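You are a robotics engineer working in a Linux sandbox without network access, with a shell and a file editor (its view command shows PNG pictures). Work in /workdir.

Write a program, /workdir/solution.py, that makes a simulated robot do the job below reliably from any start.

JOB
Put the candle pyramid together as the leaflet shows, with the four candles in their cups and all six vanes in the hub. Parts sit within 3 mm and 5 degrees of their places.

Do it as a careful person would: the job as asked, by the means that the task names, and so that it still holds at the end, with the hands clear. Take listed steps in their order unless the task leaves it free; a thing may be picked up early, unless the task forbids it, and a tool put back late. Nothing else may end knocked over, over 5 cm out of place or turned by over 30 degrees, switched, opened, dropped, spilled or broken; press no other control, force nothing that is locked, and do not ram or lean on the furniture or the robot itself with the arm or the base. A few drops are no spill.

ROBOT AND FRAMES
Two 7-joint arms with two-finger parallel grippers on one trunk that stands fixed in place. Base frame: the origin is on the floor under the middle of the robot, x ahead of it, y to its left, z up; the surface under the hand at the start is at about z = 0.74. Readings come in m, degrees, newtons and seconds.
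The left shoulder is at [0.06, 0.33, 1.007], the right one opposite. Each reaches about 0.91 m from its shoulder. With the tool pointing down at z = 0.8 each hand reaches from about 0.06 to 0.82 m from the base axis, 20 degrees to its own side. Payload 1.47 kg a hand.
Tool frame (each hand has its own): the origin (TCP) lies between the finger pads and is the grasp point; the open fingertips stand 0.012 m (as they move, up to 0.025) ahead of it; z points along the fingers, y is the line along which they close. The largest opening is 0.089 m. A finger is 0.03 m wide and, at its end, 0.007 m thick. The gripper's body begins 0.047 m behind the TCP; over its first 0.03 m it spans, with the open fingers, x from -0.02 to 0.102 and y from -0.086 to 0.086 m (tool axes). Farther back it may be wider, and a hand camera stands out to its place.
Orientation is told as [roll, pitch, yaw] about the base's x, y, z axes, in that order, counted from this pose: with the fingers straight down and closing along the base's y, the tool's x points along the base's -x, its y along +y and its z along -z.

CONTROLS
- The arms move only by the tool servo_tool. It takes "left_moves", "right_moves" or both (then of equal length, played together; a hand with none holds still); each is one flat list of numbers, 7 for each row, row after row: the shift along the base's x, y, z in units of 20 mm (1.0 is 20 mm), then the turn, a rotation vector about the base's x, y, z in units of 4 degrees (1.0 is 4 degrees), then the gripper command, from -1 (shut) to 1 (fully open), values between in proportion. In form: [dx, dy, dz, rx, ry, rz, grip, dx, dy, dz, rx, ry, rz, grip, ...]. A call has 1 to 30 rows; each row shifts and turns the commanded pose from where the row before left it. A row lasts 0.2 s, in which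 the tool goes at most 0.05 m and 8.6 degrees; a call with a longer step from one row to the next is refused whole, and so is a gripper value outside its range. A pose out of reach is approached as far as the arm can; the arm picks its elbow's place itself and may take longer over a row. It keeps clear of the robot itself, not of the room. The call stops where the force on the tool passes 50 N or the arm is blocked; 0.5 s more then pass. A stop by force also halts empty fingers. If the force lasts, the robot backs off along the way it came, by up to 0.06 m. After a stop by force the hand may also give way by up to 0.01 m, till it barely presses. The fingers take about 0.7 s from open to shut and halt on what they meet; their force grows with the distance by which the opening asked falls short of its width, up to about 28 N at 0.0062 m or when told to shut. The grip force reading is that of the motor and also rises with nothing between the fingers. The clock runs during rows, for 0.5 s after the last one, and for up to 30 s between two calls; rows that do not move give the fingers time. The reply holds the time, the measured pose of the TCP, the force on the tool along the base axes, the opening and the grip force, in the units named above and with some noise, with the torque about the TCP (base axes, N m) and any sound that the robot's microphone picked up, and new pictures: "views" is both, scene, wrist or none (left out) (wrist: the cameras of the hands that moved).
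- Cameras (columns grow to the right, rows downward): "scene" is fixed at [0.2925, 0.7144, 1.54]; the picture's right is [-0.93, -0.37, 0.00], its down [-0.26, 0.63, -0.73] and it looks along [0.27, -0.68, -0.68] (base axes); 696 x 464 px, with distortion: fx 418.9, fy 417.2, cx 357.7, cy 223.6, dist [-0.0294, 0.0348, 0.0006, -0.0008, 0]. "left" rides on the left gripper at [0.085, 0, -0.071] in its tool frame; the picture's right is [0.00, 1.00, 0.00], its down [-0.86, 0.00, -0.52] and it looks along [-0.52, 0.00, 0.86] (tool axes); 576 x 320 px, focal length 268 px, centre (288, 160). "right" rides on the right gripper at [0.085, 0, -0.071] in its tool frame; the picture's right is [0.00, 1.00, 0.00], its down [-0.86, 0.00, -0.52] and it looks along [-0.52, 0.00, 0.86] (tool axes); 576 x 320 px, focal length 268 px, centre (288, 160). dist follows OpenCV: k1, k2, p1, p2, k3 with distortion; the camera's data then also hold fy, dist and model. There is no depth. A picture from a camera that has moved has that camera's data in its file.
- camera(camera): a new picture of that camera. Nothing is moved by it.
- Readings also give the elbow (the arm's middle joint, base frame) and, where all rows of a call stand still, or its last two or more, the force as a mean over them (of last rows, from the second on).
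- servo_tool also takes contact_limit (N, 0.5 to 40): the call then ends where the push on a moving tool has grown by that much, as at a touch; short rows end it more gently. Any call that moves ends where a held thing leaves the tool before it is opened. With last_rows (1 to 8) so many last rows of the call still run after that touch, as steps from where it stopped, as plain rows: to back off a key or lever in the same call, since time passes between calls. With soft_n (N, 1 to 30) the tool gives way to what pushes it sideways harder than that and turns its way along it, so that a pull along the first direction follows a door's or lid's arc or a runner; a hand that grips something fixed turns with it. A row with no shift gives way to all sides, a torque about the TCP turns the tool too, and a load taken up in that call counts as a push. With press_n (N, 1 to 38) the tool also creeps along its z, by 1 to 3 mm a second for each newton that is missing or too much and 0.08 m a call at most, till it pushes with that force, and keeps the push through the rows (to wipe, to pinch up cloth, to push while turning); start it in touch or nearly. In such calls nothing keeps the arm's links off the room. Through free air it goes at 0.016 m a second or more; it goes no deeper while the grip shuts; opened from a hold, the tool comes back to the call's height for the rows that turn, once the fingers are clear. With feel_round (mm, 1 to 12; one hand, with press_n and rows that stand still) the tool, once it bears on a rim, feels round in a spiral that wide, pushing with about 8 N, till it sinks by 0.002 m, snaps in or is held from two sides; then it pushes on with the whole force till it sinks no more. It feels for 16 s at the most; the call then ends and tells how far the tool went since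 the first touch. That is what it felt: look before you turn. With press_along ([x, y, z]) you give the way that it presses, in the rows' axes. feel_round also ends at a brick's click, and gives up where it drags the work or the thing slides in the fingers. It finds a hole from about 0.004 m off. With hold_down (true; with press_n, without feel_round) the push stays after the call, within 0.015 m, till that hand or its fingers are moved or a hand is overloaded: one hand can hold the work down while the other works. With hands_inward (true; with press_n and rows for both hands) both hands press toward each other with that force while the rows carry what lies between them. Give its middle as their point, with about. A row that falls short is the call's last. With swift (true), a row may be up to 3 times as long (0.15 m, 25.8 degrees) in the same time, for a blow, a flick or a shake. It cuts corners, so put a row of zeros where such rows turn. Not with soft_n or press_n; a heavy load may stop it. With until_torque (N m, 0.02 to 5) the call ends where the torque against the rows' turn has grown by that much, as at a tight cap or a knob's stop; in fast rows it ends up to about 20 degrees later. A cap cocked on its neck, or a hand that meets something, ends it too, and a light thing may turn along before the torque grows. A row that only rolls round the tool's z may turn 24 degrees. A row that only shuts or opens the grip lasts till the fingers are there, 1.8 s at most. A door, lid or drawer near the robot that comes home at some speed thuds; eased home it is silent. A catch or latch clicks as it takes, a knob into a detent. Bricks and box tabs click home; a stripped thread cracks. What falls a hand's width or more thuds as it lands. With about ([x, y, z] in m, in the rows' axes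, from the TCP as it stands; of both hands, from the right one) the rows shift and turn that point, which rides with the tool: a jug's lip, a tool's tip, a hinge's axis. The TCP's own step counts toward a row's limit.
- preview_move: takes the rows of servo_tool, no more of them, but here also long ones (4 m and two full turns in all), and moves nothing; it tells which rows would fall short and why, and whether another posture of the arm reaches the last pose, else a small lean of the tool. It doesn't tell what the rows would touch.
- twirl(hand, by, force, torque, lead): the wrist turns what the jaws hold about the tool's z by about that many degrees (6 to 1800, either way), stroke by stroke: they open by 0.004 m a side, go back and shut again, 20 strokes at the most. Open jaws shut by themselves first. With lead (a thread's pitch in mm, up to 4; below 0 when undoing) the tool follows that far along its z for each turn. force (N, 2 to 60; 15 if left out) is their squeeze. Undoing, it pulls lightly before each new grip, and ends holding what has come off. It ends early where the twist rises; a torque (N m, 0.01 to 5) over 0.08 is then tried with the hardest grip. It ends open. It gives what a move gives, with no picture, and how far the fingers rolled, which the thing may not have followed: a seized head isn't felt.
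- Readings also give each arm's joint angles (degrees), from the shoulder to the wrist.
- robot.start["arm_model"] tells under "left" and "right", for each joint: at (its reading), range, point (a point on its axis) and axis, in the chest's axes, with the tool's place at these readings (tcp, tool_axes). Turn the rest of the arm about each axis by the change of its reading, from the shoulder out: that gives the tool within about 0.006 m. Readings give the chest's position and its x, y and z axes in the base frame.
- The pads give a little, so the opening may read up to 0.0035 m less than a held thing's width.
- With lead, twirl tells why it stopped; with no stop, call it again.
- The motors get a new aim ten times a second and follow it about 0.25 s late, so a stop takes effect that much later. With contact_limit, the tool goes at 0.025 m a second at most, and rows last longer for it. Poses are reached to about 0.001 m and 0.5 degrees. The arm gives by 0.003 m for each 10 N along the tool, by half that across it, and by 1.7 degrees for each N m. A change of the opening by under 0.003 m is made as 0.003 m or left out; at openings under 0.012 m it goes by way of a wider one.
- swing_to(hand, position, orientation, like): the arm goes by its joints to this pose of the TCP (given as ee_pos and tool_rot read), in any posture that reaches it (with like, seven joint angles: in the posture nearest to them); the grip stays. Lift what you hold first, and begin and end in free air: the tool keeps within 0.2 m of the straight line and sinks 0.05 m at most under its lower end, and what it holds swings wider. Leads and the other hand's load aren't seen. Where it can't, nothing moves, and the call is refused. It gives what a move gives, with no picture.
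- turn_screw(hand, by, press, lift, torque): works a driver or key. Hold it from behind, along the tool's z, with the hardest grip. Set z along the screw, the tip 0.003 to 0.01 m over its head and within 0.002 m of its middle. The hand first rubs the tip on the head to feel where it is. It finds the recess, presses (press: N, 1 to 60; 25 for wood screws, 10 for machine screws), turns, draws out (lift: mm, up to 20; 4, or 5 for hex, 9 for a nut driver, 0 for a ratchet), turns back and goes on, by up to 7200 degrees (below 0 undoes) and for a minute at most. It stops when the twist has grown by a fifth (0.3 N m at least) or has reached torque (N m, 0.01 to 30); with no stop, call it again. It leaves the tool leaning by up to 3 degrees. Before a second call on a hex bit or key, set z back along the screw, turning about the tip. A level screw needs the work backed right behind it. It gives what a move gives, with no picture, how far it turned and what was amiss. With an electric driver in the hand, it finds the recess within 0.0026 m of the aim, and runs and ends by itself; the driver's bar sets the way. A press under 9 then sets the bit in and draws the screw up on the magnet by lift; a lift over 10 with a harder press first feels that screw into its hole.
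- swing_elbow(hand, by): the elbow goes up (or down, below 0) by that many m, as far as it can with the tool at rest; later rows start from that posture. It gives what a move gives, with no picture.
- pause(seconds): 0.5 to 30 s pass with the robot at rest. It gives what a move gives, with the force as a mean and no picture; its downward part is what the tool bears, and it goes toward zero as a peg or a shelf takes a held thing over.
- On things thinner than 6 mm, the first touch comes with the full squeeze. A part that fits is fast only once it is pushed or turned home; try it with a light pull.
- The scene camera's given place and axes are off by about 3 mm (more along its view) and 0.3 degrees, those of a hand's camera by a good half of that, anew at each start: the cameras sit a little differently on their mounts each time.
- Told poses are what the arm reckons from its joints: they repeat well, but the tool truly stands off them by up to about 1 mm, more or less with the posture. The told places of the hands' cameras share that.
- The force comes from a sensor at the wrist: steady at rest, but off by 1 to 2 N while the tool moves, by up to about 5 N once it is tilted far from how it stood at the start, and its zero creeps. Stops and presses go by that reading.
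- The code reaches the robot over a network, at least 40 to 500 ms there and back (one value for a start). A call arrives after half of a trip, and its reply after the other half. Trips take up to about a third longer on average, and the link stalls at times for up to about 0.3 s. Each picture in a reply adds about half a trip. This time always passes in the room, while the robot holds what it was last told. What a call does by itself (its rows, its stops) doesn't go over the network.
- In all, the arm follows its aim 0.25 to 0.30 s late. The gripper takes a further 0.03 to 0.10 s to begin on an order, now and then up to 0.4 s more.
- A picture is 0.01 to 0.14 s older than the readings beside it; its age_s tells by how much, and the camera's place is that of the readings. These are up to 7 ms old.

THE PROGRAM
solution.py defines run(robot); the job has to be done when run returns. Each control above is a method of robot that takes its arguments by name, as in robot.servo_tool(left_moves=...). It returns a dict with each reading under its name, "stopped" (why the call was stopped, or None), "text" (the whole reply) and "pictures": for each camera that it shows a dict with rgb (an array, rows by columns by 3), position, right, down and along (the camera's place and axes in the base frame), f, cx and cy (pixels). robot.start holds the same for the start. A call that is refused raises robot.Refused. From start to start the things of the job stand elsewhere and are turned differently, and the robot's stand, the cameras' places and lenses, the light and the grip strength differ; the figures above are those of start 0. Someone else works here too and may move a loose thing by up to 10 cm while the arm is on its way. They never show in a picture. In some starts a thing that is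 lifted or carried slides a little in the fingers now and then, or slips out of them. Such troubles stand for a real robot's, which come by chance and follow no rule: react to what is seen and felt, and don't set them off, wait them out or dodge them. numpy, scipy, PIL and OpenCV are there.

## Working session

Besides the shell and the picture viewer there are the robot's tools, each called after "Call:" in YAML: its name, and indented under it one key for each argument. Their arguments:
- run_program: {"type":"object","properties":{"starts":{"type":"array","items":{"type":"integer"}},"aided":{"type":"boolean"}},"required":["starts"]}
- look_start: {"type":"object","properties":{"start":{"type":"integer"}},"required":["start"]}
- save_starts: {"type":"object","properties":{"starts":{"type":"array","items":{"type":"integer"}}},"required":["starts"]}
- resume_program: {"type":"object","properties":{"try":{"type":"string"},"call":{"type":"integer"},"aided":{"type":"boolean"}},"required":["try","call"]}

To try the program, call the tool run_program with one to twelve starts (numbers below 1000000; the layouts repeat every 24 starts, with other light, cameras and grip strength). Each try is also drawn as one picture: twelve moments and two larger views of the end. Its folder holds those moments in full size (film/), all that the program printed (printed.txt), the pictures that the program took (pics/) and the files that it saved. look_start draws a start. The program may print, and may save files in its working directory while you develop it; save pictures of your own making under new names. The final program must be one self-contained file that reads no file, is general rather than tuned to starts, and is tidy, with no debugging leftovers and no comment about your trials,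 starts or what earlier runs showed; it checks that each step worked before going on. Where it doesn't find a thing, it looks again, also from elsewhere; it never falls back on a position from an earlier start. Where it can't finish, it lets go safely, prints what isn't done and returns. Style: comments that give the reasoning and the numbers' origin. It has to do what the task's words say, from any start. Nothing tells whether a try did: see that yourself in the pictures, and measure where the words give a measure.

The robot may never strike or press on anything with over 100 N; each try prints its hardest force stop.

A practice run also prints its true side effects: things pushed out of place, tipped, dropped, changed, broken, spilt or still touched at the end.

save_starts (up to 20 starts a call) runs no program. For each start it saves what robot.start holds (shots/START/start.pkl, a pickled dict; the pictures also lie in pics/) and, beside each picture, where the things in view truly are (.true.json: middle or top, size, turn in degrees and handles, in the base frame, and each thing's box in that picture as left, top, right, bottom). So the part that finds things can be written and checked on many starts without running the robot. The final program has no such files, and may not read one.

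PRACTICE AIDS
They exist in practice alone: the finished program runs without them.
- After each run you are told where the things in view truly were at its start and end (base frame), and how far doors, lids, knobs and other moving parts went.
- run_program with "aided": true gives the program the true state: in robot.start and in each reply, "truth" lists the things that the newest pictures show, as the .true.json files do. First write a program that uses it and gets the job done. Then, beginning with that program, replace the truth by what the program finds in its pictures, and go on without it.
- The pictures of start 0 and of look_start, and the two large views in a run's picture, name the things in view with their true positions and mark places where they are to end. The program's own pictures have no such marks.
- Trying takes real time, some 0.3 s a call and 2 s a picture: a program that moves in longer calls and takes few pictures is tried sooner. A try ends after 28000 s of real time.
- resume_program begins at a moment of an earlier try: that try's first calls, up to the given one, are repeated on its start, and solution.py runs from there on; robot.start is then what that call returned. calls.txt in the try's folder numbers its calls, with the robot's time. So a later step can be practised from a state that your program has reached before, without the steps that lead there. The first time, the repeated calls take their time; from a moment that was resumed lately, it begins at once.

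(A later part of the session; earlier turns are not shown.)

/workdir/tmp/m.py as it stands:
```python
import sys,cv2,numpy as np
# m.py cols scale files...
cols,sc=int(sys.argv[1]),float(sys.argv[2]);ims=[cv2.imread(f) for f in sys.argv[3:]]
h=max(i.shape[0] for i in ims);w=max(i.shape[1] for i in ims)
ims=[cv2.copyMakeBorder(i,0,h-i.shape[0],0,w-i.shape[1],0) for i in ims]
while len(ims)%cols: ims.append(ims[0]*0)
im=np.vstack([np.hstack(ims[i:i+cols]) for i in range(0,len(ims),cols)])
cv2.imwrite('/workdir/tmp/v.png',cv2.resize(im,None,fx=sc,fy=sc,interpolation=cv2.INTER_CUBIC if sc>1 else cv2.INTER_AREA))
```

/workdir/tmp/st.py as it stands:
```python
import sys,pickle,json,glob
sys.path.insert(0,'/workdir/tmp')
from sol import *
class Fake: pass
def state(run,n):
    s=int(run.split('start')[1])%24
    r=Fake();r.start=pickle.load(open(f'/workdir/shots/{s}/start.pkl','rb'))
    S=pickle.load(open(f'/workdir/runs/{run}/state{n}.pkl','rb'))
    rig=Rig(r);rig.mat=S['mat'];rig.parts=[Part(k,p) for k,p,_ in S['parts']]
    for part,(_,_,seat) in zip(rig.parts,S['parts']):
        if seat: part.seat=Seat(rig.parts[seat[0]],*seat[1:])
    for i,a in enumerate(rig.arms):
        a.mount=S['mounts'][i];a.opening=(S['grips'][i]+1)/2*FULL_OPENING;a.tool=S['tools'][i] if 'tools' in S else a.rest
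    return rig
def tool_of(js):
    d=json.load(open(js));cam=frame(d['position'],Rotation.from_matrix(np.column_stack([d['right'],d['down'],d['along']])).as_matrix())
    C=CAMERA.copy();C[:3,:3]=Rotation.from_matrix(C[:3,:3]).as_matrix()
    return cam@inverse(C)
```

View /workdir/runs/032_start2021/film.png

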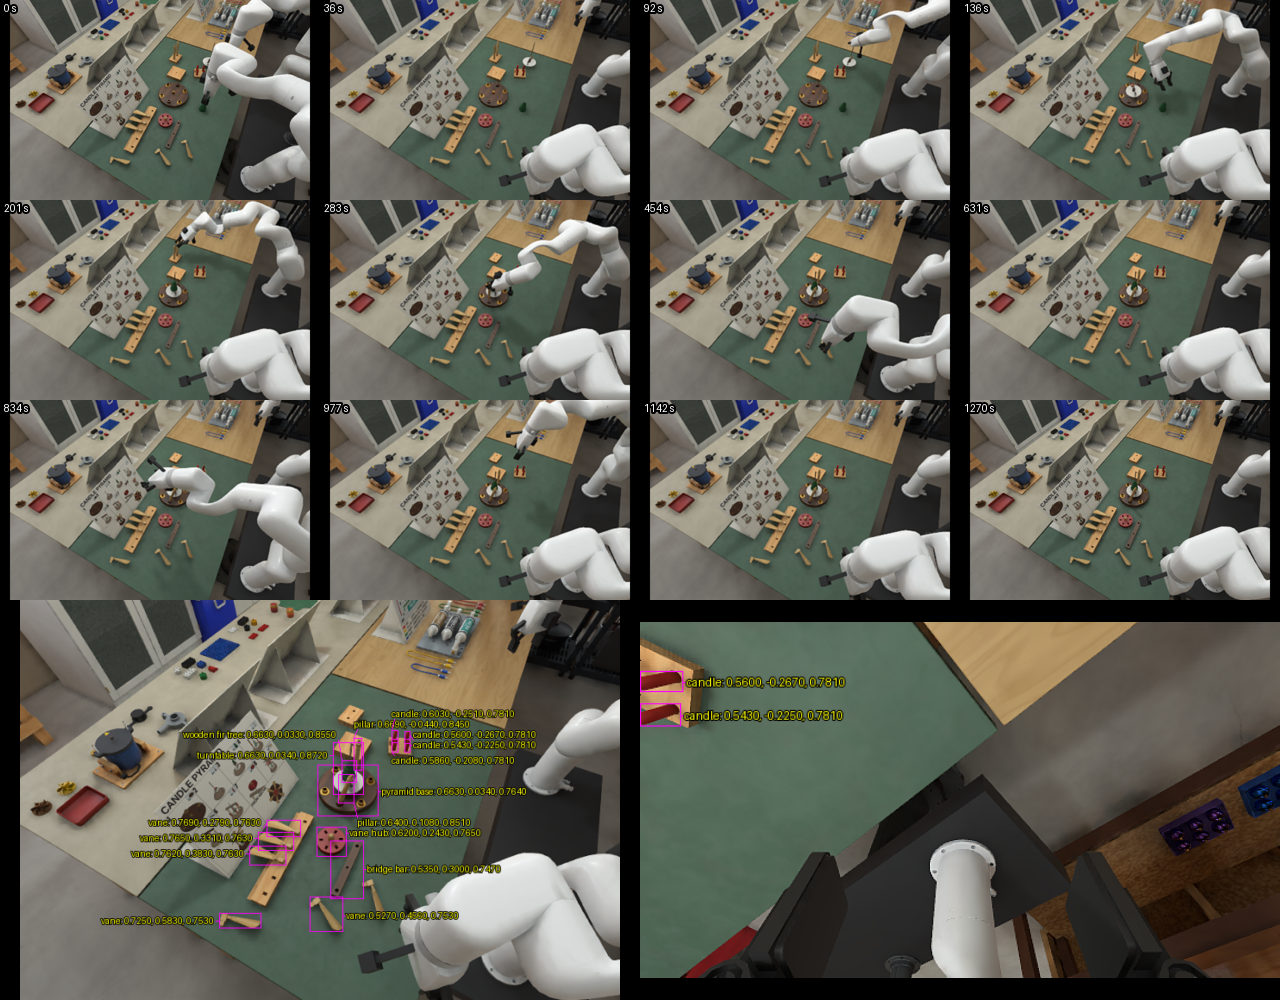

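```bash
cd /workdir && ls runs/032_start2021 && ls runs/032_start2021/pics | wc -l && ls runs/032_start2021/pics | grep png | head -80 | tr '\n' ' '; echo; sed -n 1,3p runs/032_start2021/calls.txt | cut -c1-300; sed -n 130,215p runs/032_start2021/calls.txt | cut -c1-160; cat dev/hooks.py
```

```text
calls.txt
film
film.png
pics
printed.txt
solution.py
538
000_left.png 000_right.png 000_scene.png 015_right.png 018_right.png 021_right.png 025_right.png 029_right.png 032_right.png 039_left.png 043_left.png 046_left.png 050_left.png 053_left.png 056_left.png 065_right.png 079_right.png 080_left.png 083_right.png 084_left.png 088_right.png 089_left.png 093_right.png 094_left.png 103_right.png 116_right.png 117_left.png 119_right.png 120_left.png 127_right.png 128_left.png 131_right.png 132_left.png 138_right.png 154_right.png 155_left.png 158_right.png 159_left.png 162_right.png 163_left.png 167_right.png 168_left.png 180_right.png 193_right.png 194_left.png 196_right.png 197_left.png 200_right.png 201_left.png 205_right.png 206_left.png 209_right.png 210_left.png 222_right.png 225_right.png 228_right.png 231_right.png 234_right.png 238_right.png 244_left.png 247_left.png 250_left.png 253_left.png 257_left.png 260_left.png 266_right.png 269_right.png 273_right.png 276_right.png 279_right.png 282_right.png 288_left.png 292_left.png 295_left.png 298_left.png 301_left.png 304_left.png 311_right.png 314_right.png 317_right.png 
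1 1.8 s servo_tool
2 3.7 s servo_tool
3 7.4 s swing_to
130 220.5 s camera
131 225.7 s servo_tool
132 225.8 s camera
133 226.1 s camera
134 234.1 s servo_tool
135 235.2 s servo_tool
136 235.3 s camera
137 235.6 s camera
138 240.5 s servo_tool
139 243.4 s servo_tool
140 243.5 s camera
141 243.8 s camera
142 244.5 s preview_move
143 244.7 s preview_move
144 251.4 s servo_tool
145 251.5 s preview_move
146 253.2 s servo_tool
147 253.8 s preview_move
148 254.0 s preview_move
149 260.7 s servo_tool
150 260.8 s preview_move
151 263.7 s servo_tool
152 263.9 s camera
153 265.5 s pause
154 267.4 s servo_tool
155 270.4 s servo_tool
156 272.1 s servo_tool
157 274.6 s servo_tool
158 276.1 s pause
159 276.7 s preview_move
160 283.0 s servo_tool
161 283.4 s preview_move
162 287.6 s servo_tool
163 287.8 s camera
164 288.0 s camera
165 290.3 s servo_tool
166 290.5 s camera
167 290.7 s camera
168 295.6 s servo_tool
169 296.7 s servo_tool
170 296.8 s camera
171 297.1 s camera
172 302.1 s servo_tool
173 304.9 s servo_tool
174 305.1 s camera
175 305.3 s camera
176 305.9 s preview_move
177 307.6 s servo_tool
178 307.7 s camera
179 308.0 s camera
180 308.4 s preview_move
181 308.5 s preview_move
182 315.2 s servo_tool
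183 315.4 s preview_move
184 317.4 s servo_tool
185 317.6 s preview_move
186 321.9 s servo_tool
187 323.2 s servo_tool
188 323.4 s preview_move
189 326.1 s servo_tool
190 326.3 s camera
191 326.5 s preview_move
192 328.6 s servo_tool
193 328.8 s camera
194 329.1 s preview_move
195 331.1 s servo_tool
196 331.3 s camera
197 331.6 s preview_move
198 334.2 s servo_tool
199 334.4 s camera
200 334.7 s preview_move
201 336.8 s servo_tool
202 336.9 s camera
203 337.2 s preview_move
204 339.3 s servo_tool
205 339.4 s camera
206 339.7 s preview_move
207 343.4 s servo_tool
208 344.7 s servo_tool
209 344.9 s preview_move
210 347.6 s servo_tool
211 347.7 s camera
212 348.0 s preview_move
213 350.1 s servo_tool
214 350.2 s camera
215 350.5 s preview_move
import pickle as _pk, time as _time, os as _os
_LOG=None
def dbg(*a):
    global _LOG
    if _LOG is None: _LOG=open('log.txt','w')
    print(*a,file=_LOG,flush=True)
U6=np.array([1e3,1e3,1e3,57.2958,57.2958,57.2958])
def fmt(pose): return str(((as_step(pose)*U6).round(1)+0.0).tolist())
_NAME={'pyramid base':'base','turntable':'turntable','wooden fir tree':'tree','pillar':'pillar','bridge bar':'bar','candle':'candle','vane hub':'hub','vane':'vane'}
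_N=[0,0]
def seen(view,reply):
    tr=reply.get('truth');view.truth=(tr['things'] if isinstance(tr,dict) else tr) or []
    _N[0]+=1;view.number=_N[0]
def fitted(rig,views,parts,fit,shown):
    _N[1]+=1
    dbg('    fit %d views'%_N[1],[v.number for v in views],'offs',[(fit.unknowns[6*k:6*k+3]*1000).round(1).tolist() for k in range(len(parts),len(parts)+len(views)-1)])
    newest=max(views,key=lambda v:v.number)
    T=newest.truth+[t for v in views for t in v.truth]
    for k,p in enumerate(parts):
        c=[t for t in T if _NAME.get(t['name'])==p.kind and np.linalg.norm(p.middle-t['centre'])<0.03]
        t=min(c,key=lambda t:round(np.linalg.norm(p.middle-t['centre']),2),default=None)
        dbg('       %-9s sup %.2f n%4d fill %.2f'%(p.kind,shown[k].mean() if len(shown[k]) else 0,len(shown[k]),fill(views,p,rig.blockers(p))),'d',((fit.unknowns[6*k:6*k+6]*U6).round(1)+0.0).tolist(),
            'T %s tilt %.1f/%.1f'%(((p.middle-t['centre'])*1000).round(1).tolist(),tilt(p.pose),t['tilt']) if t else '')
    if len(views)<=2 and all(np.linalg.norm(v.eye-parts[0].middle)<0.4 for v in views):
        ims=[]
        for v in views:
            im=v.rgb[...,::-1].astype(np.uint8).copy()
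            for p in parts:
                px=v.project(carry(p.pose,v.edges_of(p.shape,p.pose,rig.blockers(p))[0])).round().astype(int)
                im[px[:,1],px[:,0]]=(255,255,0)
            ims.append(im)
        cv2.imwrite('fit%03d.jpg'%_N[1],np.hstack(ims),[cv2.IMWRITE_JPEG_QUALITY,92])
_T=[0.0,0]
def sent(rig,arm,poses,reply):
    old=arm.tool; arm.read(reply); _T[0]=reply['time']
    dev=(arm.elbow-arm.posture(arm.tool[None]).elbow[0])*1000
    dbg("         rows",arm.name,len(poses),"err",fmt(inverse(poses[-1])@arm.tool),"F",arm.force.round(1),"w %.1f"%(arm.opening*1000),'ELB %s'%dev.round() if np.linalg.norm(dev)>70 else '',(reply["stopped"] or "")[:75],"t %.1f"%reply["time"])
def checkpoint(rig):
    _T[1]+=1
    dbg('CHECKPOINT',_T[1],'seated',sum(bool(p.seat) for p in rig.parts),'t %.1f'%_T[0],'cpu %.0f'%_time.process_time(),'rss',__import__('resource').getrusage(0).ru_maxrss//1024)
    if not any(a.held for a in rig.arms):
        _pk.dump(dict(parts=[(p.kind,p.pose,p.seat and (rig.parts.index(p.seat.carrier),p.seat.local,p.seat.depth)) for p in rig.parts],mat=rig.mat,mounts=[a.mount for a in rig.arms],grips=[a.grip_command for a in rig.arms],tools=[a.tool for a in rig.arms],t=_T[0]),open('state%d.pkl'%_T[1],'wb'))
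```

```bash
cd /workdir && P=runs/032_start2021/pics; python3 tmp/m.py 2 1.0 $P/193_right.png $P/194_left.png $P/196_right.png $P/197_left.png $P/200_right.png $P/201_left.png $P/205_right.png $P/206_left.png $P/209_right.png $P/210_left.png; cat $P/200_right.json; ls $P | grep 200_
```

```text
{"position": [0.5474, 0.1089, 0.9022], "right": [-0.0512, 0.9987, -0.0041], "down": [0.2605, 0.0173, 0.9653], "along": [0.9641, 0.0484, -0.2612], "f": 268.4, "cx": 288.0, "cy": 160.0, "age_s": 0.048}200_right.json
200_right.png
```

View /workdir/tmp/v.png

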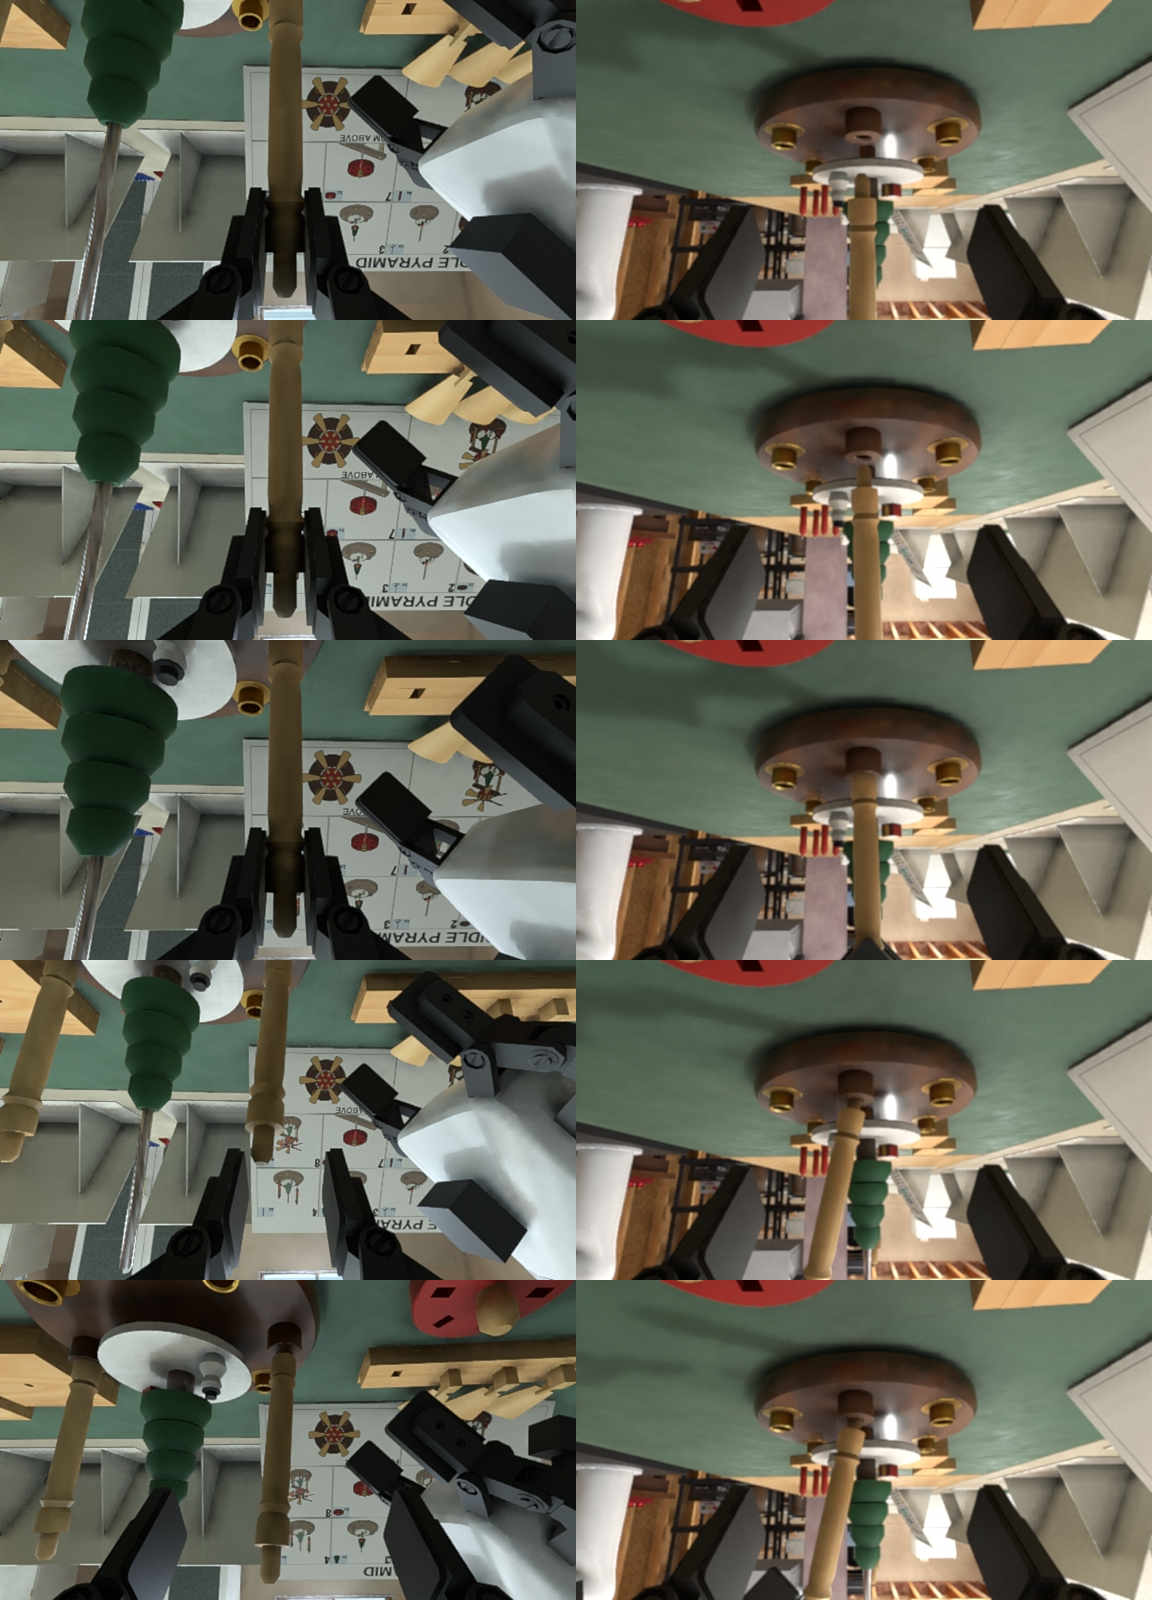

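```bash
cd /workdir && cat > solution.py <<'EOF'
import numpy as np
from scipy.spatial.transform import Rotation
def show(tag,r):
    tr=r.get('truth'); tr=(tr['things'] if isinstance(tr,dict) else tr) or []
    print(tag,'t %.1f'%r['time'],np.round(r['right_ee_pos'],4),r['right_tool_rot'],'F',r['right_wrist_force'],'T',r['right_wrist_torque'],'w',r['right_gripper_width'],r['right_joint angles'],r['stopped'])
    for t in tr:
        if t['name'] in('pillar','pyramid base'): print('     ',t['name'],t['centre'],t.get('tilt'))
def run(robot):
    r=robot.start; show('start',r)
    print(r['left_ee_pos'],r['left_tool_rot'],r['left_wrist_force'])
    show('pause',robot.pause(seconds=3.0))
    g=2*0.036/0.089-1
    r=robot.servo_tool(right_moves=[0,0,0,0,0,0,g]*3); show('open',r); print(r['text'][-300:])
    show('cam',robot.camera(camera='left')); show('cam',robot.camera(camera='right'))
    R=Rotation.from_euler('xyz',r['right_tool_rot'],degrees=True).as_matrix()@np.diag([-1,1,-1])
    for i in range(4):
        r=robot.servo_tool(right_moves=[*(-R[:,2]*0.0075/0.02),0,0,0,g]*2); show('back',r)
        show('cam',robot.camera(camera='left'))
EOF
```

```text
(no output)
```

Call:
resume_program:
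  try: "runs/032_start2021"
  call: 171
  aided: true

```text
start 2021: the program crashed; ended at 303 s after 3 calls; force stops 0; side effects: none; picture: runs/033_start2021/film.png
truly, at the start (base frame, m): pyramid base middle [0.665, 0.038, 0.764], turned -87.0 degrees; turntable middle [0.548, -0.376, 0.848], turned 176.0 degrees; wooden fir tree middle [0.443, 0.048, 0.777], turned -111.0 degrees; pillar middle [0.814, -0.282, 0.825], turned -93.0 degrees; pillar middle [0.811, -0.332, 0.825], turned -93.0 degrees; bridge bar middle [0.535, 0.3, 0.747], turned -87.0 degrees; candle middle [0.543, -0.225, 0.781], turned -69.0 degrees; candle middle [0.586, -0.208, 0.781], turned -69.0 degrees; candle middle [0.56, -0.267, 0.781], turned -69.0 degrees; candle middle [0.603, -0.251, 0.781], turned -69.0 degrees; vane hub middle [0.62, 0.243, 0.765], turned -90.0 degrees; vane middle [0.725, 0.583, 0.753], turned -168.0 degrees; vane middle [0.527, 0.456, 0.753], turned 152.0 degrees; vane middle [0.762, 0.383, 0.763], turned 4.0 degrees; vane middle [0.765, 0.331, 0.763], turned 4.0 degrees; vane middle [0.769, 0.279, 0.763], turned 4.0 degrees
truly, at the end (base frame, m): pyramid base middle [0.665, 0.038, 0.764], turned -87.0 degrees; turntable middle [0.665, 0.038, 0.872], turned -140.0 degrees; wooden fir tree middle [0.664, 0.037, 0.855], turned -169.0 degrees; pillar middle [0.661, 0.116, 0.845], turned -57.0 degrees; pillar middle [0.669, -0.04, 0.844], turned -57.0 degrees; bridge bar middle [0.535, 0.3, 0.747], turned -87.0 degrees; candle middle [0.543, -0.225, 0.781], turned -69.0 degrees; candle middle [0.586, -0.208, 0.781], turned -69.0 degrees; candle middle [0.56, -0.267, 0.781], turned -69.0 degrees; candle middle [0.603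, -0.251, 0.781], turned -69.0 degrees; vane hub middle [0.62, 0.243, 0.765], turned -90.0 degrees; vane middle [0.725, 0.583, 0.753], turned -168.0 degrees; vane middle [0.527, 0.456, 0.753], turned 152.0 degrees; vane middle [0.762, 0.383, 0.763], turned 4.0 degrees; vane middle [0.765, 0.331, 0.763], turned 4.0 degrees; vane middle [0.769, 0.279, 0.763], turned 4.0 degrees
start t 297.1 [0.658  0.1153 0.9096] [-0.3, -43.7, 3.1] F [-0.5, -0.7, 2.7] T [0.01, -0.07, 0.04] w 0.0175 [24.8, 41.7, 23.0, 82.4, -70.7, 40.7, -95.4] None
      pyramid base [0.665, 0.038, 0.764] 0
      pillar [0.662, 0.116, 0.845] 1
      pillar [0.669, -0.04, 0.844] 0
[0.6621, 0.1835, 0.8525] [0.5, -43.9, -90.5] [1.4, 0.7, 0.2]
pause t 300.8 [0.6579 0.1154 0.9096] [-0.3, -43.8, 3.1] F [-0.4, -0.6, 2.5] T [0.02, -0.12, 0.04] w 0.0175 [24.8, 41.7, 23.0, 82.4, -70.7, 40.6, -95.4] None
      pyramid base [0.665, 0.038, 0.764] 0
      pillar [0.662, 0.116, 0.845] 1
      pillar [0.669, -0.04, 0.844] 0
open t 302.3 [0.6583 0.1145 0.9085] [-0.3, -43.8, 3.1] F [-0.4, -0.2, 0.0] T [0.0, -0.05, 0.02] w 0.0355 [24.8, 41.7, 22.9, 82.5, -70.8, 40.5, -95.3] None
      pyramid base [0.665, 0.038, 0.764] 0
      pillar [0.661, 0.116, 0.845] 0
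      pillar [0.669, -0.04, 0.844] 0
355
right_finger_force: 0.2
right_joint angles: [24.8, 41.7, 22.9, 82.5, -70.8, 40.5, -95.3]
right_elbow: [0.2611, -0.2151, 1.1929]
right joints allow a turn about the tool's z of: [340.0, -80.0]
chest position: [0.0001, 0.0001, 1.0071]
chest axes: [[1.0, 0.0, 0.0], [0.0, 1.0, 0.0], [0.0, 0.0, 1.0]]
Traceback (most recent call last):
  File "solution.py", line 14, in run
    show('cam',robot.camera(camera='left')); show('cam',robot.camera(camera='right'))
    ~~~~^^^^^^^^^^^^^^^^^^^^^^^^^^^^^^^^^^^
  File "solution.py", line 5, in show
    print(tag,'t %.1f'%r['time'],np.round(r['right_ee_pos'],4),r['right_tool_rot'],'F',r['right_wrist_force'],'T',r['right_wrist_torque'],'w',r['right_gripper_width'],r['right_joint angles'],r['stopped'])
                       ~^^^^^^^^
KeyError: 'time'
```

```bash
cd /workdir && cat > solution.py <<'EOF'
import numpy as np
from scipy.spatial.transform import Rotation
def show(tag,r):
    tr=r.get('truth'); tr=(tr['things'] if isinstance(tr,dict) else tr) or []
    if 'time' in r: print(tag,'t %.1f'%r['time'],np.round(r['right_ee_pos'],4),r['right_tool_rot'],'F',r['right_wrist_force'],'T',r['right_wrist_torque'],'w',r['right_gripper_width'],r['stopped'])
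    if tag!='back': print('     ',[(t['centre'],t.get('tilt')) for t in tr if t['name'] in('pillar','pyramid base')])
def run(robot):
    r=robot.start; show('start',r)
    g=2*0.036/0.089-1
    show('cam',robot.camera(camera='left')); show('cam',robot.camera(camera='right'))
    R=Rotation.from_euler('xyz',r['right_tool_rot'],degrees=True).as_matrix()@np.diag([-1,1,-1])
    for i in range(4):
        r=robot.servo_tool(right_moves=[*(-R[:,2]*0.0075/0.02),0,0,0,g]*2); show('back',r)
        show('cam',robot.camera(camera='right'))
EOF
```

```text
(no output)
```

Call:
resume_program:
  try: "runs/032_start2021"
  call: 172
  aided: true

```text
start 2021: the program ran to its end; ended at 308 s after 10 calls; force stops 0; side effects: none; picture: runs/034_start2021/film.png
truly, at the start (base frame, m): pyramid base middle [0.665, 0.038, 0.764], turned -87.0 degrees; turntable middle [0.548, -0.376, 0.848], turned 176.0 degrees; wooden fir tree middle [0.443, 0.048, 0.777], turned -111.0 degrees; pillar middle [0.814, -0.282, 0.825], turned -93.0 degrees; pillar middle [0.811, -0.332, 0.825], turned -93.0 degrees; bridge bar middle [0.535, 0.3, 0.747], turned -87.0 degrees; candle middle [0.543, -0.225, 0.781], turned -69.0 degrees; candle middle [0.586, -0.208, 0.781], turned -69.0 degrees; candle middle [0.56, -0.267, 0.781], turned -69.0 degrees; candle middle [0.603, -0.251, 0.781], turned -69.0 degrees; vane hub middle [0.62, 0.243, 0.765], turned -90.0 degrees; vane middle [0.725, 0.583, 0.753], turned -168.0 degrees; vane middle [0.527, 0.456, 0.753], turned 152.0 degrees; vane middle [0.762, 0.383, 0.763], turned 4.0 degrees; vane middle [0.765, 0.331, 0.763], turned 4.0 degrees; vane middle [0.769, 0.279, 0.763], turned 4.0 degrees
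truly, at the end (base frame, m): pyramid base middle [0.663, 0.034, 0.764], turned -85.0 degrees; turntable middle [0.663, 0.034, 0.872], turned -142.0 degrees; wooden fir tree middle [0.663, 0.033, 0.855], turned -174.0 degrees; pillar middle [0.64, 0.108, 0.851], turned -6.0 degrees; pillar middle [0.67, -0.044, 0.845], turned -60.0 degrees; bridge bar middle [0.535, 0.3, 0.747], turned -87.0 degrees; candle middle [0.543, -0.225, 0.781], turned -69.0 degrees; candle middle [0.586, -0.208, 0.781], turned -69.0 degrees; candle middle [0.56, -0.267, 0.781], turned -69.0 degrees; candle middle [0.603, -0.251, 0.781], turned -69.0 degrees; vane hub middle [0.62, 0.243, 0.765], turned -90.0 degrees; vane middle [0.725, 0.583, 0.753], turned -168.0 degrees; vane middle [0.527, 0.456, 0.753], turned 152.0 degrees; vane middle [0.762, 0.383, 0.763], turned 4.0 degrees; vane middle [0.765, 0.331, 0.763], turned 4.0 degrees; vane middle [0.769, 0.279, 0.763], turned 4.0 degrees
start t 302.1 [0.6583 0.1146 0.9084] [-0.3, -43.8, 3.1] F [-0.5, -0.3, 0.1] T [0.02, -0.05, 0.03] w 0.0355 None
      [([0.663, 0.034, 0.764], 0), ([0.641, 0.107, 0.851], 12), ([0.67, -0.043, 0.845], 1)]
      [([0.663, 0.034, 0.764], 0), ([0.641, 0.107, 0.851], 12), ([0.67, -0.045, 0.845], 1)]
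      [([0.663, 0.034, 0.764], 0), ([0.641, 0.107, 0.851], 12), ([0.671, -0.045, 0.845], 1)]
back t 303.6 [0.6477 0.1143 0.9192] [-0.3, -43.8, 3.1] F [-0.5, -0.4, -0.2] T [0.02, -0.07, 0.03] w 0.0355 None
      [([0.663, 0.034, 0.764], 0), ([0.64, 0.107, 0.851], 12), ([0.671, -0.044, 0.845], 1)]
back t 305.1 [0.6376 0.1137 0.9294] [-0.3, -43.7, 3.1] F [0.0, -0.4, 0.1] T [0.04, 0.0, 0.04] w 0.0355 None
      [([0.663, 0.034, 0.764], 0), ([0.64, 0.108, 0.851], 12), ([0.67, -0.045, 0.845], 1)]
back t 306.4 [0.6266 0.1137 0.9405] [-0.3, -43.8, 3.1] F [-0.5, -0.6, 0.2] T [0.06, -0.02, 0.05] w 0.0355 None
      [([0.663, 0.034, 0.764], 0), ([0.64, 0.108, 0.851], 12), ([0.67, -0.044, 0.845], 0)]
back t 307.8 [0.6167 0.1131 0.9513] [-0.3, -43.8, 3.1] F [-0.2, -0.4, 0.4] T [0.02, 0.01, 0.04] w 0.0355 None
      [([0.663, 0.034, 0.764], 0), ([0.64, 0.108, 0.851], 12), ([0.67, -0.044, 0.845], 0)]
```

```bash
cd /workdir && python3 build.py >/dev/null; cat tmp/t_sv.py; cat tmp/ed.py; cat dev/drop.py; cat build.py
```

```text
import sys,resource,time
sys.path.insert(0,'/workdir/tmp')
from st import *
import sol
from PIL import Image
def rss(): return resource.getrusage(resource.RUSAGE_SELF).ru_maxrss//1024
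def new_rig(run):
    r=Fake();r.start=pickle.load(open(f"/workdir/shots/{int(run.split('start')[1])%24}/start.pkl",'rb'));rig=Rig(r)
    for a in rig.arms: a.tool=a.rest
    return rig
def load(rig,run,lo,hi):
    by={a:[] for a in rig.arms}
    for f in sorted(glob.glob(f'/workdir/runs/{run}/pics/*t.json'),key=lambda f:int(f.split('/')[-1].split('_')[0])):
        n,name=f.split('/')[-1][:-5].split('_')
        if lo<=int(n)<=hi:
            a=rig.arms[name=='left'];d=json.load(open(f));d['rgb']=np.array(Image.open(f[:-4]+'png').convert('RGB'))
            a.tool=tool_of(f);a.opening=FULL_OPENING;v=View(d,a,rig.other(a));a.tool=a.rest;v.number=int(n);v.truth=[];by[a].append(v)
    return {a:v for a,v in by.items() if v}
def replay(rig,run,*spans):
    spans=list(spans)
    class Out(Exception): pass
    def lo(rig,spots):
        if not spans: raise Out
        return load(rig,run,*spans.pop(0))
    sol.look_over=lo
    try: survey(rig)
    except Out: print('   (wants another look)')
if __name__=='__main__':
    import os;os.chdir('/tmp')
    run=sys.argv[1];rig=new_rig(run);print('rss',rss())
    sol.dbg=lambda *a: None if a[0].strip().startswith(('try','fit')) and '-v' not in sys.argv else print(*a)
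    for s in sys.argv[2:]:
        if s[0]=='-': continue
        t=time.process_time();replay(rig,run,*[tuple(map(int,x.split('-'))) for x in s.split(',')]);print('rss',rss(),'cpu %.1f'%(time.process_time()-t))
def sub(name, old, new, count=1):
    import glob
    path=glob.glob(f'/workdir/src/{name}*')[0] if len(name)==1 else '/workdir/'+name
    s=open(path).read()
    assert old in s, (path, old[:70])
    open(path,'w').write(s.replace(old,new,count))
CHANCE=dict(turntable=.3,tree=.35,pillar=.35,bar=.35,candle=.3,hub=.5,vane=.2)
_pick,_move,_checkpoint=pick,Rig.move,checkpoint
_D=dict(rng=None,armed=None,last=-1,same=0,done=set())
def pick(rig,arm,part,grip):
    _pick(rig,arm,part,grip)
    if _D['rng'] is None: _D['rng']=np.random.default_rng()
    n=sum(bool(p.seat) for p in rig.parts)
    if n not in _D['done'] and _D['rng'].random()<CHANCE[part.kind]: _D['armed']=arm
    _D['done'].add(n)
def _dropping(rig,arm,poses,slack=0.006):
    if arm is _D['armed'] and arm.held:
        _D['armed']=None;k=int(_D['rng'].integers(2,max(3,min(11,len(poses)-3))))
        rows=rig.rows(arm,poses[:k+2]);r=np.reshape(rows[arm.name+'_moves'],(-1,7));r[k-2:,6]=2*(arm.opening+0.012)/FULL_OPENING-1
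        reply=rig.robot.servo_tool(**{arm.name+'_moves':r.ravel().tolist()});arm.read(reply)
        dbg('TROUBLE DROP',arm.held.kind,arm.held.middle.round(3),'h %.0f'%(over_mat(arm.held)*1000));kind=arm.held.kind
        rig.robot.pause(seconds=2);tr=rig.robot.camera(camera='scene').get('truth');tr=(tr['things'] if isinstance(tr,dict) else tr) or []
        dbg('TROUBLE LIES',[(t['centre'],t['tilt']) for t in tr if _NAME.get(t['name'])==kind and not any(np.linalg.norm(p.middle-t['centre'])<0.008 for p in rig.all_of(kind))])
        rig.set_opening(arm,0)
    _move(rig,arm,poses,slack)
Rig.move=_dropping
def checkpoint(rig):
    _checkpoint(rig);n=sum(bool(p.seat) for p in rig.parts)
    _D['same']=_D['same']+1 if n==_D['last'] else 0;_D['last']=n
    if _D['same']>5: raise SystemExit
import sys,glob,re,pickle
final='--final' in sys.argv
args=[a for a in sys.argv[1:] if not a.startswith('--')]
s=''.join(open(f).read() for f in sorted(glob.glob('/workdir/src/*.py')))
if final: s=''.join(l for l in s.splitlines(True) if not l.rstrip().endswith('#D'))
else: s+='\n\n'+open('/workdir/dev/hooks.py').read()
if '--resume' in sys.argv:   # build.py --resume runs/NNN_startS CHECKPOINT [dev files]
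    run,n,*args=args
    raw=open(f'{run}/state{n}.pkl','rb').read();t=pickle.loads(raw)['t']
    calls=[l.split() for l in open(f'{run}/calls.txt') if l[0].isdigit()]
    print('call',[c for c in calls if abs(float(c[1])-t)<0.25][:4])
    s+=f'''
def restore(robot):
    S=_pk.loads({raw!r})
    robot.start.setdefault('arm_model',{pickle.load(open('/workdir/shots/'+str(int(run.split('start')[1].strip('/'))%24)+'/start.pkl','rb'))['arm_model']!r})
    rig=Rig(robot);rig.mat=S['mat'];rig.parts=[Part(k,p) for k,p,_ in S['parts']];rig.room_made=True
    for part,(_,_,seat) in zip(rig.parts,S['parts']):
        if seat: part.seat=Seat(rig.parts[seat[0]],*seat[1:])
    for a,m,g in zip(rig.arms,S['mounts'],S['grips']): a.mount,a.grip_command=m,g
    return rig
def run(robot):
    rig=restore(robot);assemble(rig)
    wind_up(rig)
'''
for f in args: s+='\n\n'+open(f).read()
open('/workdir/solution.py','w').write(s)
open('/workdir/tmp/sol.py','w').write(s)
```

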